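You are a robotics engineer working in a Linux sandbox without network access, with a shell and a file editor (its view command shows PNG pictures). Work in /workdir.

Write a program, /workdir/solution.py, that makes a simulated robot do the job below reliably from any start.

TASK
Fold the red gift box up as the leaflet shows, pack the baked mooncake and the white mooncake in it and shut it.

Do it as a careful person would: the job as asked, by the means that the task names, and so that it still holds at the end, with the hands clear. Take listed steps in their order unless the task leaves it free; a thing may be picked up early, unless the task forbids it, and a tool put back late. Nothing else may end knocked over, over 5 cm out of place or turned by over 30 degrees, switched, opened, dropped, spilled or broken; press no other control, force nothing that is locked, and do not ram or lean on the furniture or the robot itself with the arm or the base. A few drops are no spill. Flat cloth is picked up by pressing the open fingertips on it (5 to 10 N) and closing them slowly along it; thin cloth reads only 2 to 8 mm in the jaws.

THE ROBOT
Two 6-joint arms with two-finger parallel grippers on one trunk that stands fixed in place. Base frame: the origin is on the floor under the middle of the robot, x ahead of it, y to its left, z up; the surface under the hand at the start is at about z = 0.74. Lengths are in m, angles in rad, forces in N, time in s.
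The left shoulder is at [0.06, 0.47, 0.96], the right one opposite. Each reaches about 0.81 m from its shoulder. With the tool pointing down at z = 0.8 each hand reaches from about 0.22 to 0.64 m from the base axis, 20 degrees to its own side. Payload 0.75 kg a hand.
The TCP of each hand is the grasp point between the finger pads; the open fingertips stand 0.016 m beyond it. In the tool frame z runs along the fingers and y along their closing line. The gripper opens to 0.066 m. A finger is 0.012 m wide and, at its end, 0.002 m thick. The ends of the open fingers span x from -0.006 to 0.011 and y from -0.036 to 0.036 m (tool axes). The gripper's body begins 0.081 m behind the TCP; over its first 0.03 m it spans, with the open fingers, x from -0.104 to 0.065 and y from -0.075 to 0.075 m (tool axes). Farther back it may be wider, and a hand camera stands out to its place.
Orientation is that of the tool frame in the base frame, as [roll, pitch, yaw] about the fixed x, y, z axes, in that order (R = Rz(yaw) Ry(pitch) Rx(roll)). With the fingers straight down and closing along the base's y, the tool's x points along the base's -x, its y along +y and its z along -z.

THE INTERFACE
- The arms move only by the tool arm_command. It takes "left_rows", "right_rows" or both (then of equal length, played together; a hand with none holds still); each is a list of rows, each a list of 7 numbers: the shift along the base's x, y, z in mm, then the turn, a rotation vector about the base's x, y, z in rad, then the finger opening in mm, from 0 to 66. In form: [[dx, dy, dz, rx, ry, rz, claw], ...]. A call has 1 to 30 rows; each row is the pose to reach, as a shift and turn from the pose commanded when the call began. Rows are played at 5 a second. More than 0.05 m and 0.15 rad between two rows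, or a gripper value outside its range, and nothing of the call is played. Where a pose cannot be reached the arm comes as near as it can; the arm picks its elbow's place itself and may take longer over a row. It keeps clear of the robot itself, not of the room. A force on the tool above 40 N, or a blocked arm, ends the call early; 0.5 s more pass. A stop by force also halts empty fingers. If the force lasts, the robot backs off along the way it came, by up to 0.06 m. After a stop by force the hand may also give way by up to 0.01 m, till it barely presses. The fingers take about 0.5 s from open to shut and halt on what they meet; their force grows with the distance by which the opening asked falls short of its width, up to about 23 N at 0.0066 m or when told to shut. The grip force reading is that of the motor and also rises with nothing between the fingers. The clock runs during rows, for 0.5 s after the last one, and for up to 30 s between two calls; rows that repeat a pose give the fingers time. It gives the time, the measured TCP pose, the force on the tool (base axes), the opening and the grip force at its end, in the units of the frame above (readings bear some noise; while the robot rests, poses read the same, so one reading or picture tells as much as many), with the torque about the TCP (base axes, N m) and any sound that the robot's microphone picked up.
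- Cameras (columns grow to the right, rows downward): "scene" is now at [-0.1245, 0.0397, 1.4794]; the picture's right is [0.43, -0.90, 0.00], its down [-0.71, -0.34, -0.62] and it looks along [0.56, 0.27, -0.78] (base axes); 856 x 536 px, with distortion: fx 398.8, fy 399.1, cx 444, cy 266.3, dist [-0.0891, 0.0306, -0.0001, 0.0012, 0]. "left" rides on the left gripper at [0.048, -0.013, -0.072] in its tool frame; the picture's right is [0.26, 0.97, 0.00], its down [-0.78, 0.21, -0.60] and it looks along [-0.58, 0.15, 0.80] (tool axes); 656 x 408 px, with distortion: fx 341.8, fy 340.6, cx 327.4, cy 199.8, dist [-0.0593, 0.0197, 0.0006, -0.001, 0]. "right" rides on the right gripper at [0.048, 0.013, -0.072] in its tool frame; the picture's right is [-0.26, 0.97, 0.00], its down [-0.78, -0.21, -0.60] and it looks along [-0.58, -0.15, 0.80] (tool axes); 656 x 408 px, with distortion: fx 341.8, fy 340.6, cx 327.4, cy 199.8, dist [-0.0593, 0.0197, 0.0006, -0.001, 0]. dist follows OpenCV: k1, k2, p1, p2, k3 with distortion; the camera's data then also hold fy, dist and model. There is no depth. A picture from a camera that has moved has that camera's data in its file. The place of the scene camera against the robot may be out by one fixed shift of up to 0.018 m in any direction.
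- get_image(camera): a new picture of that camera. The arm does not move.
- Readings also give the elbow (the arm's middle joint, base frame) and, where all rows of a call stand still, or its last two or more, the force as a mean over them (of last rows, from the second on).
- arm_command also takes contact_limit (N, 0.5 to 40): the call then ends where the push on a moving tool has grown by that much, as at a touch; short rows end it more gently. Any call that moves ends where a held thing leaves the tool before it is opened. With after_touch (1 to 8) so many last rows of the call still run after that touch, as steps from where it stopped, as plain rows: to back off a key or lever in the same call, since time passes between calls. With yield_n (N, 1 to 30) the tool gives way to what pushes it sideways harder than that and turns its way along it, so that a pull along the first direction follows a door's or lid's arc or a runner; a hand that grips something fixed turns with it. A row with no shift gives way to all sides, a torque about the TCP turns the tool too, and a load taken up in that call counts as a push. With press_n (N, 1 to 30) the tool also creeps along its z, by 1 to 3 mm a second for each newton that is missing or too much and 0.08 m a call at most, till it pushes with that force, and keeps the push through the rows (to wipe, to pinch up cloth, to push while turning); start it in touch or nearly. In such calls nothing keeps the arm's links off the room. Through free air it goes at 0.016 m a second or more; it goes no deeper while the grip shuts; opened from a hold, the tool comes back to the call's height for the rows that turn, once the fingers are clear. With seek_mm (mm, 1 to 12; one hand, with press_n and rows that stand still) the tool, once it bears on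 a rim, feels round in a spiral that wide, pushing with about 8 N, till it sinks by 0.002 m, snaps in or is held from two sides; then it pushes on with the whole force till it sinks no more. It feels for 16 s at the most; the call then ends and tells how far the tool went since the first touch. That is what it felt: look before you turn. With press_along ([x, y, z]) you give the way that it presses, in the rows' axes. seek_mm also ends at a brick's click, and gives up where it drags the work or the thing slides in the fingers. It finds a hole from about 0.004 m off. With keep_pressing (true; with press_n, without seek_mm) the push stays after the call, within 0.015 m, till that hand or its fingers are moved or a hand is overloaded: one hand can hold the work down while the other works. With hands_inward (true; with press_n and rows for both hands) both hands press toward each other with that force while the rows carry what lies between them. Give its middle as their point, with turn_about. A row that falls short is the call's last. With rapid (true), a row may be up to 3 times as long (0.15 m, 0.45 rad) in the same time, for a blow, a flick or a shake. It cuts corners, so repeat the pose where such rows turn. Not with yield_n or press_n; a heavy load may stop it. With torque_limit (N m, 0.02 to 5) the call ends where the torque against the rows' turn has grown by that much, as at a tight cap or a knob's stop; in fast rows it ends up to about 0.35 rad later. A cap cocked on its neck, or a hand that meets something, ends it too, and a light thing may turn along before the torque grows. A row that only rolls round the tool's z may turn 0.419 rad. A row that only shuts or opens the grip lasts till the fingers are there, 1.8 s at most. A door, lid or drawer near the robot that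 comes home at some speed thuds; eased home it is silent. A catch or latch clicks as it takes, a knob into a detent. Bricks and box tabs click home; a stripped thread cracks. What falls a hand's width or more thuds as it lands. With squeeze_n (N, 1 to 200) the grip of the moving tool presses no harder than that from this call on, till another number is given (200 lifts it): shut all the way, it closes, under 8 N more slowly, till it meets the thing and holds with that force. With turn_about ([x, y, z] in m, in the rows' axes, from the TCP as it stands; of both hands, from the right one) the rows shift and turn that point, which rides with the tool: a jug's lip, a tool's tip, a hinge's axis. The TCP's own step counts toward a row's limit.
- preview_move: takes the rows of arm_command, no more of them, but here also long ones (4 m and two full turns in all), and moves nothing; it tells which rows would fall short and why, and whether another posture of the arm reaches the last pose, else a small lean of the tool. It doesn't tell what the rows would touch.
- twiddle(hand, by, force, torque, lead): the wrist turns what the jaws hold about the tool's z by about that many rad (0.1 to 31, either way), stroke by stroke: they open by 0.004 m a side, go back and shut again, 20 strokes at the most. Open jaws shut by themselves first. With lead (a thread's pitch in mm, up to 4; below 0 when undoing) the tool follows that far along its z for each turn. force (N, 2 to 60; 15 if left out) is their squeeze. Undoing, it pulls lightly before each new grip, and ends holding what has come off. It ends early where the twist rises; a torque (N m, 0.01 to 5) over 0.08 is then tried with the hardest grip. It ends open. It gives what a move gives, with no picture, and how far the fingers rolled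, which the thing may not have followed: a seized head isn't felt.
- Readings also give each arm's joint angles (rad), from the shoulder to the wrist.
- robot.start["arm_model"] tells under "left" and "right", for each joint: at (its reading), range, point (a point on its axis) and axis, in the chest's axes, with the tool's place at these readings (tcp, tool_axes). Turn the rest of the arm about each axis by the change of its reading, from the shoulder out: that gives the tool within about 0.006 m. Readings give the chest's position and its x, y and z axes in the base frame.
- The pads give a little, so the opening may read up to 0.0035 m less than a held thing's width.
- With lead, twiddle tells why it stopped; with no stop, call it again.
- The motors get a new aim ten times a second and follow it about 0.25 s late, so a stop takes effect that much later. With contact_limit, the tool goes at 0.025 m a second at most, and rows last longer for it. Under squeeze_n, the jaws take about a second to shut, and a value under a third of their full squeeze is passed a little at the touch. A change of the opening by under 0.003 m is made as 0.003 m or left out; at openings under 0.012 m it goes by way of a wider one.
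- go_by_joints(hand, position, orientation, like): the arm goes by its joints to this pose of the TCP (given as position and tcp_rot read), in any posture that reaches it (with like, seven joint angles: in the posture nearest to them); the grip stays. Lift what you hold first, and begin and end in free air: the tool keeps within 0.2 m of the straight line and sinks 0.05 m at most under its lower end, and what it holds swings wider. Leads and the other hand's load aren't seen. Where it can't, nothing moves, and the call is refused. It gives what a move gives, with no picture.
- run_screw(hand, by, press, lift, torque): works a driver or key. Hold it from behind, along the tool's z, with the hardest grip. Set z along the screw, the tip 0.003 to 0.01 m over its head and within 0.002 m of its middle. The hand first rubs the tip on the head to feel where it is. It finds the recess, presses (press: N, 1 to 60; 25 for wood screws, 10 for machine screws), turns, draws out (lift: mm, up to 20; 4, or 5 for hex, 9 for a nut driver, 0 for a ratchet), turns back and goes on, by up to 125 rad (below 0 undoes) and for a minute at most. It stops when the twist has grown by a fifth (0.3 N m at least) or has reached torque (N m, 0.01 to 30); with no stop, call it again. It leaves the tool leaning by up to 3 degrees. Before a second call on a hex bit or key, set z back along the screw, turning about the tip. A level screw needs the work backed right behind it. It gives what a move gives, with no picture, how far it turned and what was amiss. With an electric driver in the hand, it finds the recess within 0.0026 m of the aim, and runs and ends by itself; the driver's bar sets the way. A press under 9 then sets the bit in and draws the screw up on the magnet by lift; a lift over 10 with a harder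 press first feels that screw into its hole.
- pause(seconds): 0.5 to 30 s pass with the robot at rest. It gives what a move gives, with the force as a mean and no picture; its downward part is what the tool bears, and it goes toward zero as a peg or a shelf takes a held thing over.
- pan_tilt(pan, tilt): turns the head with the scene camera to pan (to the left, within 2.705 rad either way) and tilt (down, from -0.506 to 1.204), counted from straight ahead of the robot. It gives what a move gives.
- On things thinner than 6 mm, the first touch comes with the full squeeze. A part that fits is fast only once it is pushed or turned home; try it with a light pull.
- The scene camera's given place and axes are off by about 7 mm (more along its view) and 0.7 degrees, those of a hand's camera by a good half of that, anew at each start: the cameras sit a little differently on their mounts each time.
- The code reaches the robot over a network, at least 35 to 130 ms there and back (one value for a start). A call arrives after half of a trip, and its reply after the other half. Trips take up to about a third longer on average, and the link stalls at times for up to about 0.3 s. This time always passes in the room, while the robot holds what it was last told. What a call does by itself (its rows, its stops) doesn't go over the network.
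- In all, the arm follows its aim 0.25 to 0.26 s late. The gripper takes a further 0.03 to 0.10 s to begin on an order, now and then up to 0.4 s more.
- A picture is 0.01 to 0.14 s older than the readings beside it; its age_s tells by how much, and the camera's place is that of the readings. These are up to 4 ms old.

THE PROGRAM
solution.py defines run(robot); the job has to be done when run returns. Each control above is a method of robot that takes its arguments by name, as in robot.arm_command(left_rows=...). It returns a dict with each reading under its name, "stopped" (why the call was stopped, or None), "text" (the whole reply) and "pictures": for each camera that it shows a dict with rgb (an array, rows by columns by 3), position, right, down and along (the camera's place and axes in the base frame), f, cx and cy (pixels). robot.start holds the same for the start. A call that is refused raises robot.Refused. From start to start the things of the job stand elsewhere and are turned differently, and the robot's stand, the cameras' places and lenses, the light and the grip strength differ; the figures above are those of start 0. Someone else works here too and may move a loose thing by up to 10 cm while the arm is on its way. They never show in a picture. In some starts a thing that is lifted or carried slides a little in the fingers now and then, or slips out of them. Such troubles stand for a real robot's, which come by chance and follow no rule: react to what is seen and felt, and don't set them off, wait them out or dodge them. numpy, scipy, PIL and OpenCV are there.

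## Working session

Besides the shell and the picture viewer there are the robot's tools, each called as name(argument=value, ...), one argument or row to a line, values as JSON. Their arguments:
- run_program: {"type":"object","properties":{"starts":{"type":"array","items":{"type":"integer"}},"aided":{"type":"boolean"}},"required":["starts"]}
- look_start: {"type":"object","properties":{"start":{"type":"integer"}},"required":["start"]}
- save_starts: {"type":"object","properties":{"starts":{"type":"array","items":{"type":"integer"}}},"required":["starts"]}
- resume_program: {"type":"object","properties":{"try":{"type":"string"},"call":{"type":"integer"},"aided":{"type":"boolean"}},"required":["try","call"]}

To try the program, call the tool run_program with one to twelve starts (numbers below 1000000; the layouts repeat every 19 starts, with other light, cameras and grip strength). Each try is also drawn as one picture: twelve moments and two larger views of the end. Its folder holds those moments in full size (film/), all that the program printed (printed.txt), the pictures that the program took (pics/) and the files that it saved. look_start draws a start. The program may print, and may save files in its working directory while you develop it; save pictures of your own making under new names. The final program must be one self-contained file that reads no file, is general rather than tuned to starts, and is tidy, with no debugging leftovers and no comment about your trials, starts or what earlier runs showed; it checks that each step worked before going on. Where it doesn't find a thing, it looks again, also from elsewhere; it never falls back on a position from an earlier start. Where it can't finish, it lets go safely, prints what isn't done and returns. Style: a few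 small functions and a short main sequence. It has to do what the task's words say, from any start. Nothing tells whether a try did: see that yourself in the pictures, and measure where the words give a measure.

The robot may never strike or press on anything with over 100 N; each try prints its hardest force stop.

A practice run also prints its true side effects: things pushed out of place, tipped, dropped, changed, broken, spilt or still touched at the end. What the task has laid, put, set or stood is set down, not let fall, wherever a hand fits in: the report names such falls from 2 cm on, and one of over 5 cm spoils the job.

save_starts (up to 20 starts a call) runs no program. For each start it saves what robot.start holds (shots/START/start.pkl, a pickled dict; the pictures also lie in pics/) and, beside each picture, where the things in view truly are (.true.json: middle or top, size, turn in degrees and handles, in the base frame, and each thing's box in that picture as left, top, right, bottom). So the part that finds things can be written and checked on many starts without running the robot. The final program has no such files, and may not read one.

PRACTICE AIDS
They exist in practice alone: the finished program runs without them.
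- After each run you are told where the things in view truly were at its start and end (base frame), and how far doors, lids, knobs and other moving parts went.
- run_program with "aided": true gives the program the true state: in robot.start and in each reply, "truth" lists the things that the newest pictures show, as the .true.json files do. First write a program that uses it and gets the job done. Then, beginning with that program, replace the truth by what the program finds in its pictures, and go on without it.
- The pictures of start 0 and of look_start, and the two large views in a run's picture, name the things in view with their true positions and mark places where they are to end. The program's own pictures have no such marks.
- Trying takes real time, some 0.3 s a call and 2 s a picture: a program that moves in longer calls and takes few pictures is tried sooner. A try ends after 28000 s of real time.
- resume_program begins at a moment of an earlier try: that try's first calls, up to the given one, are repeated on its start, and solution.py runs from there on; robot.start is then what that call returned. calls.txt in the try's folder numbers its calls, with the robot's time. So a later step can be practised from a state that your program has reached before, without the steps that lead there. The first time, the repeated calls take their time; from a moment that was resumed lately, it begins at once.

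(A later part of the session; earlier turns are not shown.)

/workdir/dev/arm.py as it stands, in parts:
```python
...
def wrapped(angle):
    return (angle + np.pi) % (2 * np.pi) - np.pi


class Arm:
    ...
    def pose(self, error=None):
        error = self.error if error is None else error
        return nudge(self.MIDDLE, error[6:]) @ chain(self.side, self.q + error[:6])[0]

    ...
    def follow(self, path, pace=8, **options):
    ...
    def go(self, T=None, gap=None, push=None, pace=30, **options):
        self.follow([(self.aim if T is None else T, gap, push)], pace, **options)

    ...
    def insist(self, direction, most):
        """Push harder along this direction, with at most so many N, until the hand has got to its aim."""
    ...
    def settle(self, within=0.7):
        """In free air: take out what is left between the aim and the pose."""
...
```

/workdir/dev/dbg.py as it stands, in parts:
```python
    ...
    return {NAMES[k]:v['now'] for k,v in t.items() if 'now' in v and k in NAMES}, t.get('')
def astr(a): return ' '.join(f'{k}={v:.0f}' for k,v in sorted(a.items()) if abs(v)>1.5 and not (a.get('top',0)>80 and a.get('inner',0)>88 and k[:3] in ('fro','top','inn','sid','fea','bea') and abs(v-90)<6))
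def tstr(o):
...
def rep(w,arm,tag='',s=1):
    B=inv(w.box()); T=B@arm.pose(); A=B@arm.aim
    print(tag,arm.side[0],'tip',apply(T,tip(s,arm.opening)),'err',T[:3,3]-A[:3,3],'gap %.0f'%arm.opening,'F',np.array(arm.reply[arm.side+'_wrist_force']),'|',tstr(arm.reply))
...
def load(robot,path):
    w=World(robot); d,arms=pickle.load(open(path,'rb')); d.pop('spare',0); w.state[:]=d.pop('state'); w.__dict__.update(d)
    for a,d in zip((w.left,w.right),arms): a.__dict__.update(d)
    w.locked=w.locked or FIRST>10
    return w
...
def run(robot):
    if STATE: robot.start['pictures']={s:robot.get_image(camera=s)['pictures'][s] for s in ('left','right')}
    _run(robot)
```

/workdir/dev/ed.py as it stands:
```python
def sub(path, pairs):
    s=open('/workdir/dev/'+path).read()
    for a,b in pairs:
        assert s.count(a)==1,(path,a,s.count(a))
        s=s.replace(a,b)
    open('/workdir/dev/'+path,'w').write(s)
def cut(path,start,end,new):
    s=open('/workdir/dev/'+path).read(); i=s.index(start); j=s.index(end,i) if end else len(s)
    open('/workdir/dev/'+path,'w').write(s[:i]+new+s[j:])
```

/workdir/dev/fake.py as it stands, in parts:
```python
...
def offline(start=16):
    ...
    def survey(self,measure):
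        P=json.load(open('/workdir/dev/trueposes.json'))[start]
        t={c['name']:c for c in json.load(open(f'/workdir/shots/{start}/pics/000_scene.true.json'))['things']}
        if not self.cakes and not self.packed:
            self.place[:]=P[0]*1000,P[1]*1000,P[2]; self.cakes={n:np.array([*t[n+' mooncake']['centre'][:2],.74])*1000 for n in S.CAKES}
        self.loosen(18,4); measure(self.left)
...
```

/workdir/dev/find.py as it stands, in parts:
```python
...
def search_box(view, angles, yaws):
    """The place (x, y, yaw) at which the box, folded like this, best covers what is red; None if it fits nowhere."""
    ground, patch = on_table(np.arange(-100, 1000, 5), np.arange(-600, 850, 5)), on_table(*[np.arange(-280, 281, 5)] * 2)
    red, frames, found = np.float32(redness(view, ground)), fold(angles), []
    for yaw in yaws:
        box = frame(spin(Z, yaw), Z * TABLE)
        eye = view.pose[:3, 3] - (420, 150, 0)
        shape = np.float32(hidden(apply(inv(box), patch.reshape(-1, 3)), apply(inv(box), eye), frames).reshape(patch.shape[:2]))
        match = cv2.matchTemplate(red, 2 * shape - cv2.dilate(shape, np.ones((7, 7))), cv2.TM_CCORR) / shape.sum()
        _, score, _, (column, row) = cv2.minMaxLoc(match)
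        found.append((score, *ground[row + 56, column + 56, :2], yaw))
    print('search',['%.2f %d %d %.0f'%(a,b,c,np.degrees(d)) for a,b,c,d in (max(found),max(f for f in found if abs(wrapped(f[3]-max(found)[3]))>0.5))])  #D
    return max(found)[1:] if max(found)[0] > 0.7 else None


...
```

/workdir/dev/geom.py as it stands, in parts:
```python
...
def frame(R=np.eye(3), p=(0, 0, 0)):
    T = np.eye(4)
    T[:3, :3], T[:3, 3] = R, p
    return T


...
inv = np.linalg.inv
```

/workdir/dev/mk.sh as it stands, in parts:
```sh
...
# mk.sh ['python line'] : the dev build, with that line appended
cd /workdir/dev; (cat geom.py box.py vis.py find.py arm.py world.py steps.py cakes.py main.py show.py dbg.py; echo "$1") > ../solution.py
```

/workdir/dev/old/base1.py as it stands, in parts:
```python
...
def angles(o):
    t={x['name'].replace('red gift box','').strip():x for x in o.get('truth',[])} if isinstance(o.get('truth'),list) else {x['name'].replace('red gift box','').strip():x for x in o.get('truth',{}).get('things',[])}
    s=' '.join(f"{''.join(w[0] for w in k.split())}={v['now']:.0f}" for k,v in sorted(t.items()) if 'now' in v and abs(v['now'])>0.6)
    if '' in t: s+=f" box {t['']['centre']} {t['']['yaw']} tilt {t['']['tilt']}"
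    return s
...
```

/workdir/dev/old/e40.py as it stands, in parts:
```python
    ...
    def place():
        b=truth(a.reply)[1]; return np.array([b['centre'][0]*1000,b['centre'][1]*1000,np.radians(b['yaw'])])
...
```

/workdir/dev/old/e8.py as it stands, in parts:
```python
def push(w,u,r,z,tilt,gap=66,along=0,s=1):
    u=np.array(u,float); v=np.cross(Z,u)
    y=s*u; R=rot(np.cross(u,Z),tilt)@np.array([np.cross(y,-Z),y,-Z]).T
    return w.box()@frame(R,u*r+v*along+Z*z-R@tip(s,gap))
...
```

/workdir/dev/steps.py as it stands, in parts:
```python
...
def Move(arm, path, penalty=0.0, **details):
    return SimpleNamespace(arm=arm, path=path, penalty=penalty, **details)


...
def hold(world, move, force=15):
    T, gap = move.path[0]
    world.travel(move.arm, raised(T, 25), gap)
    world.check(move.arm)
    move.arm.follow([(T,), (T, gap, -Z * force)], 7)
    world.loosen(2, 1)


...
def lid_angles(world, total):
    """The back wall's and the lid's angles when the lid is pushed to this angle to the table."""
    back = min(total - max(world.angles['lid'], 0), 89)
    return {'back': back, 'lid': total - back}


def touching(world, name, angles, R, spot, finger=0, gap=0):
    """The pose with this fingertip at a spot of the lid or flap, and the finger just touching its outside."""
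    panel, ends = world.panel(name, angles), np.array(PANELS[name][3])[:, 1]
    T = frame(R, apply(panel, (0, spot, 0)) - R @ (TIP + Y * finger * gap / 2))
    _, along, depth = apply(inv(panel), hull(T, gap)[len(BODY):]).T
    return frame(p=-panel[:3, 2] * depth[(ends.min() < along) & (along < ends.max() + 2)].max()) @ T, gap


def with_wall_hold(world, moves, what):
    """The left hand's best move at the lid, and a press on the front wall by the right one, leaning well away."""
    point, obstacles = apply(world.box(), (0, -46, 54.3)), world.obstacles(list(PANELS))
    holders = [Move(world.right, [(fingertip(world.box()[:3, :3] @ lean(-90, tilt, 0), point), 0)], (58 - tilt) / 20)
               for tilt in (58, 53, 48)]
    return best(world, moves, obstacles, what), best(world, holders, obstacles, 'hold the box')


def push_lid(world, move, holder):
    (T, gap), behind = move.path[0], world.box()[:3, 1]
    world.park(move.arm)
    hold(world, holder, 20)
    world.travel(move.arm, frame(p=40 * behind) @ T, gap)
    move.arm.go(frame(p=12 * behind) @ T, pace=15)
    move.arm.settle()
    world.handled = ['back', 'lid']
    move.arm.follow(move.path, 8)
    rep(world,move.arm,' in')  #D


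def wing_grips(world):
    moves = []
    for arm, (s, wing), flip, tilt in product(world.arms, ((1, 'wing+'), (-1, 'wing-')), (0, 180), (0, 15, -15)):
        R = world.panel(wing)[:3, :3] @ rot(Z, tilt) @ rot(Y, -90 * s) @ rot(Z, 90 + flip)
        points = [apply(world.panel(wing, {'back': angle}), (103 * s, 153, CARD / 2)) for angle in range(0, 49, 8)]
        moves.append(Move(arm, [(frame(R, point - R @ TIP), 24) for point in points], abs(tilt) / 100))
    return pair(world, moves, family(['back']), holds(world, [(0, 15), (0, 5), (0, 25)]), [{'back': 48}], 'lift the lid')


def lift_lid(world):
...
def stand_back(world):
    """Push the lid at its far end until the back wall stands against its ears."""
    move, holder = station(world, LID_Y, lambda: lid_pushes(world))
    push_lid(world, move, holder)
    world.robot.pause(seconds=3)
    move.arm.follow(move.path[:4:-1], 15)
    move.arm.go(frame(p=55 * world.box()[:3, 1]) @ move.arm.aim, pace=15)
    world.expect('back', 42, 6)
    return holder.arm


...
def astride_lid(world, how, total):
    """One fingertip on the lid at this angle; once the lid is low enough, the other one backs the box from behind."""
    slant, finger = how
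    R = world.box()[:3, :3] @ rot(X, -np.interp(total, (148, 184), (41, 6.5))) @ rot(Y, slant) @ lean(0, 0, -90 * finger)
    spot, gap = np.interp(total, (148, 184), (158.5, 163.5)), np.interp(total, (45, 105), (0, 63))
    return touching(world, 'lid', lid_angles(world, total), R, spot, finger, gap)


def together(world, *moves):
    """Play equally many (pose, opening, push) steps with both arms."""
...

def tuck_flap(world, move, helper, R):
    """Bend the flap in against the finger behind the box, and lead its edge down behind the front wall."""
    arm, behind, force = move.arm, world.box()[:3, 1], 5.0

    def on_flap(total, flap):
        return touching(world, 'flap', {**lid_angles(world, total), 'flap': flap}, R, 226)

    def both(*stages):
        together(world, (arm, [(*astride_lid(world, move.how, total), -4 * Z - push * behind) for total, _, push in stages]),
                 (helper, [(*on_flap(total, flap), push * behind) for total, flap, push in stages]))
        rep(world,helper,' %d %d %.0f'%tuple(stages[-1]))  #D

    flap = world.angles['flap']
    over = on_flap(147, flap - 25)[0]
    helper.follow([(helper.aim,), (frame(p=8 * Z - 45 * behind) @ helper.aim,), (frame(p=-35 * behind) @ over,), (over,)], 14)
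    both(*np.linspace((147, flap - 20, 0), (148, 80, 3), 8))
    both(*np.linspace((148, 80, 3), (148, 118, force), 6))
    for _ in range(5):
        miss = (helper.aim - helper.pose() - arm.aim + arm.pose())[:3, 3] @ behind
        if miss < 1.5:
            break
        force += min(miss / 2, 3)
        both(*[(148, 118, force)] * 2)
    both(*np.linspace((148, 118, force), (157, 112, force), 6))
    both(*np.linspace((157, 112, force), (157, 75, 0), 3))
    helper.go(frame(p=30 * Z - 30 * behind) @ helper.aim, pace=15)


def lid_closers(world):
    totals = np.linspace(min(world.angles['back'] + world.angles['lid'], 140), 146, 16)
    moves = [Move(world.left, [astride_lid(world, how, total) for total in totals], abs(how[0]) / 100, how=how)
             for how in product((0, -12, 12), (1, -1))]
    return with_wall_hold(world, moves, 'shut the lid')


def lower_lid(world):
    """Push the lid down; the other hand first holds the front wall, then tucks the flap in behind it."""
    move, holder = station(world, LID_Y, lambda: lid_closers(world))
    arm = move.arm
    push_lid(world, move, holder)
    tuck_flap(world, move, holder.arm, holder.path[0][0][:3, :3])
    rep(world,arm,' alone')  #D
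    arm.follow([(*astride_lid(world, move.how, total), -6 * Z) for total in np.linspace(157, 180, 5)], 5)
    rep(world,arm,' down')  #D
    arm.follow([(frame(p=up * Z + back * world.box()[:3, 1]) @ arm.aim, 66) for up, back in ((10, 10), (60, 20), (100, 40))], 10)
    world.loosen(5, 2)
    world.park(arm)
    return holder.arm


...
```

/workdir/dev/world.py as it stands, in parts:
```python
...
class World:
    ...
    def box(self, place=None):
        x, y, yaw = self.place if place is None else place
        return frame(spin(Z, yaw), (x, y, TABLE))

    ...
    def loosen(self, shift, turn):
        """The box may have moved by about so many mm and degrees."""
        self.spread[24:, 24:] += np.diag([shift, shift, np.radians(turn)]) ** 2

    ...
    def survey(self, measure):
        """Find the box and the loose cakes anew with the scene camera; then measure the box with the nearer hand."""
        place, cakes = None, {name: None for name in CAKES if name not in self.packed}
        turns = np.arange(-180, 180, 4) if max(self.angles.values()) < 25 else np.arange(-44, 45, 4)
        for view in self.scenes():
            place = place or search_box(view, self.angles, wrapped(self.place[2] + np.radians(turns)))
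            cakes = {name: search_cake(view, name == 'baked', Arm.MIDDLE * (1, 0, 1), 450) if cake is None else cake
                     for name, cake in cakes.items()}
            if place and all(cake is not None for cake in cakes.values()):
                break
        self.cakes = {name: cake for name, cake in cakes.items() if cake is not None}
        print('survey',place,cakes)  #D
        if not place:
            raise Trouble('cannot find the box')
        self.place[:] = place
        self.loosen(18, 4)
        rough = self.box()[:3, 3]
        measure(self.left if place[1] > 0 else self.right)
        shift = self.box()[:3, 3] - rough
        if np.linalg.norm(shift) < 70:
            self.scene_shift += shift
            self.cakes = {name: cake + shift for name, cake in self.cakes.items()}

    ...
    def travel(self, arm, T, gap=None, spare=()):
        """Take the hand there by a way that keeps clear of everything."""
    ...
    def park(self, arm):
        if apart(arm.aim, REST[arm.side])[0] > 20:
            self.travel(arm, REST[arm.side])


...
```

```bash
cd /workdir/dev; cat > /tmp/e4.py <<'E'
import sys; sys.path.insert(0,'/workdir/dev')
from ed import *
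cut('steps.py',"def push_lid(world, move, holder):","def wing_grips",'''def push_lid(world, move, holder):
    """Push the lid along the move's path; the holding hand pushes back, lest the box tip over toward it."""
    (T, gap, *_), behind = move.path[0], world.box()[:3, 1]
    world.park(move.arm)
    hold(world, holder, 22)
    world.travel(move.arm, frame(p=40 * behind) @ T, gap)
    move.arm.go(frame(p=12 * behind) @ T, pace=15)
    move.arm.settle()
    world.handled = ['back', 'lid']
    move.arm.follow(move.path[:4], 8)
    holder.arm.go(push=5.5 * behind - 22 * Z, pace=4)
    rep(world,move.arm,' 4')  #D
    move.arm.follow(move.path[4:10], 8)  #D
    rep(world,move.arm,' 10')  #D
    move.arm.follow(move.path[10:], 8)  #D
    if 0:  #D
        pass  #D
    rep(world,move.arm,' in')  #D


''')
sub('steps.py',[("""    if 0:  #D
        pass  #D
""",""),
("(0, -46, 54.3)), world.obstacles","(0, -47, 54.3)), world.obstacles"),
("""    move.arm.follow(move.path[:4:-1], 15)
""","""    move.arm.follow(move.path[:4:-1], 15)
    holder.arm.go(push=-10 * Z)
"""),
("""    spot, gap = np.interp(total, (148, 184), (158.5, 163.5)), np.interp(total, (45, 105), (0, 63))
    return touching(world, 'lid', lid_angles(world, total), R, spot, finger, gap)
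""","""    spot = np.interp(total, (85, 138, 148, 184), (186, 156, 161, 166))
    return touching(world, 'lid', lid_angles(world, total), R, spot, finger, 66)
"""),
("""    totals = np.linspace(min(world.angles['back'] + world.angles['lid'], 140), 146, 16)
    moves = [Move(world.left, [astride_lid(world, how, total) for total in totals], abs(how[0]) / 100, how=how)
             for how in product((0, -12, 12), (1, -1))]
""","""    totals = np.linspace(min(world.angles['back'] + world.angles['lid'], 135), 148, 16)
    pushes = [np.interp(total, (totals[0], 140), (0, 1)) * (-2.5 * world.box()[:3, 1] - 6 * Z) for total in totals]
    moves = [Move(world.left, [(*astride_lid(world, how, total), push) for total, push in zip(totals, pushes)],
                  abs(how[0]) / 100, how=how) for how in product((0, -12, 12), (1, -1))]
"""),
("""    push_lid(world, move, holder)
    tuck_flap(""","""    push_lid(world, move, holder)
    arm.insist(-Z, 12)
    rep(world,arm,' insist %s'%arm.push)  #D
    tuck_flap("""),
("-6 * Z) for total in np.linspace(157, 180, 5)], 5)","-7 * Z) for total in np.linspace(164, 182, 5)], 5)"),
])
cut('steps.py',"def tuck_flap(","def lid_closers",'''def tuck_flap(world, move, helper, R):
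    """Bend the flap in against the finger behind the box, and lead its edge down behind the front wall."""
    arm, behind, force, down = move.arm, world.box()[:3, 1], 6.0, -move.arm.push[2]

    def on_flap(total, flap):
        return touching(world, 'flap', {**lid_angles(world, total), 'flap': flap}, R, 221)

    def both(*stages):
        together(world, (arm, [(*astride_lid(world, move.how, total + 2.5), -down * Z - push * behind) for total, _, push in stages]),
                 (helper, [(*on_flap(total, flap), push * behind) for total, flap, push in stages]))
        rep(world,helper,' %d %d %.0f'%tuple(stages[-1])); print('       l err',(inv(world.box())@arm.pose()-inv(world.box())@arm.aim)[:3,3],down)  #D

    flap = world.angles['flap']
    over = on_flap(146, flap - 32)[0]
    helper.follow([(helper.aim,), (frame(p=8 * Z - 45 * behind) @ helper.aim,), (frame(p=-35 * behind) @ over,), (over,)], 14)
    both(*np.linspace((146, flap - 26, 0), (147, 80, 3), 8))
    both(*np.linspace((147, 80, 3), (147, 118, force), 6))
    for _ in range(5):
        miss = (helper.aim - helper.pose() - arm.aim + arm.pose())[:3, 3] @ behind
        if miss < 1.5:
            break
        force += min(miss / 2, 3)
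        both(*[(147, 118, force)] * 2)
    both(*np.linspace((147, 118, force), (161, 110, force), 8))
    for _ in range(3):
        miss = (arm.pose() - arm.aim)[2, 3]
        if miss < 1:
            break
        down += min(miss, 3)
        both(*[(161, 110, force)] * 2)
    both(*np.linspace((161, 110, force), (161, 70, 0), 3))
    helper.go(frame(p=30 * Z - 30 * behind) @ helper.aim, pace=15)


''')
sub('find.py',[("""    \"\"\"The place (x, y, yaw) at which the box, folded like this, best covers what is red; None if it fits nowhere.\"\"\"""",
"""    \"\"\"How well the box, folded like this, covers what is red where it does so best, and that place (x, y, yaw).\"\"\""""),
("    return max(found)[1:] if max(found)[0] > 0.7 else None","    return max(found)")])
sub('world.py',[("""        place, cakes = None, {name""","""        found, cakes = (0,), {name"""),
("place = place or search_box(view, self.angles, wrapped(self.place[2] + np.radians(turns)))","found = max(found, search_box(view, self.angles, wrapped(self.place[2] + np.radians(turns))))"),
("if place and all(cake","if found[0] > 0.7 and all(cake"),
("print('survey',place,cakes)","print('survey',np.array(found),cakes)"),
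("if not place:","if found[0] < 0.35:"),
("        self.place[:] = place\n        self.loosen(18","        self.place[:] = found[1:]\n        self.loosen(18"),
("if place[1] > 0 else","if self.place[1] > 0 else"),
])
sub('dbg.py',[("""if abs(v)>1.5 and not (a.get('top',0)>80 and a.get('inner',0)>88 and k[:3] in ('fro','top','inn','sid','fea','bea') and abs(v-90)<6))""",
"""if abs(v)>1.5 and not (a.get('top',0)>80 and a.get('inner',0)>84 and k[:3] in ('fro','top','inn','sid','fea','bea','win') and -7<v-90<(11 if k[0]=='w' else 7)))""")])
sub('steps.py',[("""    move.arm.follow(move.path[4:10], 8)  #D
    rep(world,move.arm,' 10')  #D
    move.arm.follow(move.path[10:], 8)  #D
""","""    move.arm.follow(move.path[4:], 8)
""")])
E
python3 /tmp/e4.py; grep -n "for T, gap in\|T, gap = move.path\|for T, _ in" steps.py | head -20; ./mk.sh "FIRST,STATE=17,'/workdir/runs/087_start0/w17.pkl'"; cd /tmp; cat > /tmp/late.py <<'E'
import sys; sys.path.insert(0,'/workdir/dev')
import fake,numpy as np
from fake import S
f=fake.offline(0); S.STATE,S.FIRST='/workdir/runs/087_start0/w17.pkl',17
f.get_image=lambda camera: __import__('pickle').load(open('/workdir/shots/0/start.pkl','rb'))
S.run(f)
E
python3 /tmp/late.py 2>&1 | tail -12 | cut -c1-160
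```

```text
59:    T, gap = move.path[0]
72:    arm.follow([(raised(T, touch), 0, -force * Z) for T, _ in move.path[1:]], pace)
116:        arm.follow([(T,) for T, _ in move.path[1:]], 8)
603:    arm, path = move.arm, [T for T, _ in move.path]
   close [0] [0. 0. 0.]
   grip 52.0 0.0 height 64.95475686895031
   grip 52.0 0.0 true None
   cake white [0] [425.6 -69.4 742.9] seen [425.6 -69.4 742.9] true None
   packed [31.   1.7  2.9] 
== 20 shut_lid t=128 cpu 5 wall 4
  plan  | l cost 0.31 tilt 41 az 91 cam -179 | r cost 0.30 tilt 58 az -89 cam 91
       l err [ -5.8  -1.7 -11. ] 6.0
       l err [-7.2 -3.9 -9.5] 6.0
       l err [-7.1 -4.1 -9.5] 6.0
       l err [ -4.1   0.9 -12.6] 6.0
shut back=88 flap=84 lid=94 | 
```

```bash
cd /workdir; ls; wc -l dev/*.py; cat dev/mk.sh; dev/mk.sh "FIRST,STATE=16,'/workdir/runs/084_start0/w16.pkl'"; tail -3 solution.py
```

```text
dev
pics
runs
shots
solution.py
start0
   224 dev/arm.py
   113 dev/box.py
   117 dev/cakes.py
    66 dev/dbg.py
     9 dev/ed.py
    57 dev/fake.py
    77 dev/find.py
    31 dev/fitlag.py
    28 dev/geo.py
    48 dev/geom.py
    18 dev/kin.py
     8 dev/looks.py
    78 dev/main.py
    14 dev/mont.py
     8 dev/pics.py
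    19 dev/plot.py
    19 dev/relook.py
    15 dev/show.py
   751 dev/steps.py
    16 dev/util.py
   197 dev/vis.py
   257 dev/world.py
    15 dev/x2.py
  2185 total
#!/bin/bash
# mk.sh ['python line'] : the dev build, with that line appended
cd /workdir/dev; (cat geom.py box.py vis.py find.py arm.py world.py steps.py cakes.py main.py show.py dbg.py; echo "$1") > ../solution.py
    if STATE: robot.start['pictures']={s:robot.get_image(camera=s)['pictures'][s] for s in ('left','right')}
    _run(robot)
FIRST,STATE=16,'/workdir/runs/084_start0/w16.pkl'
```

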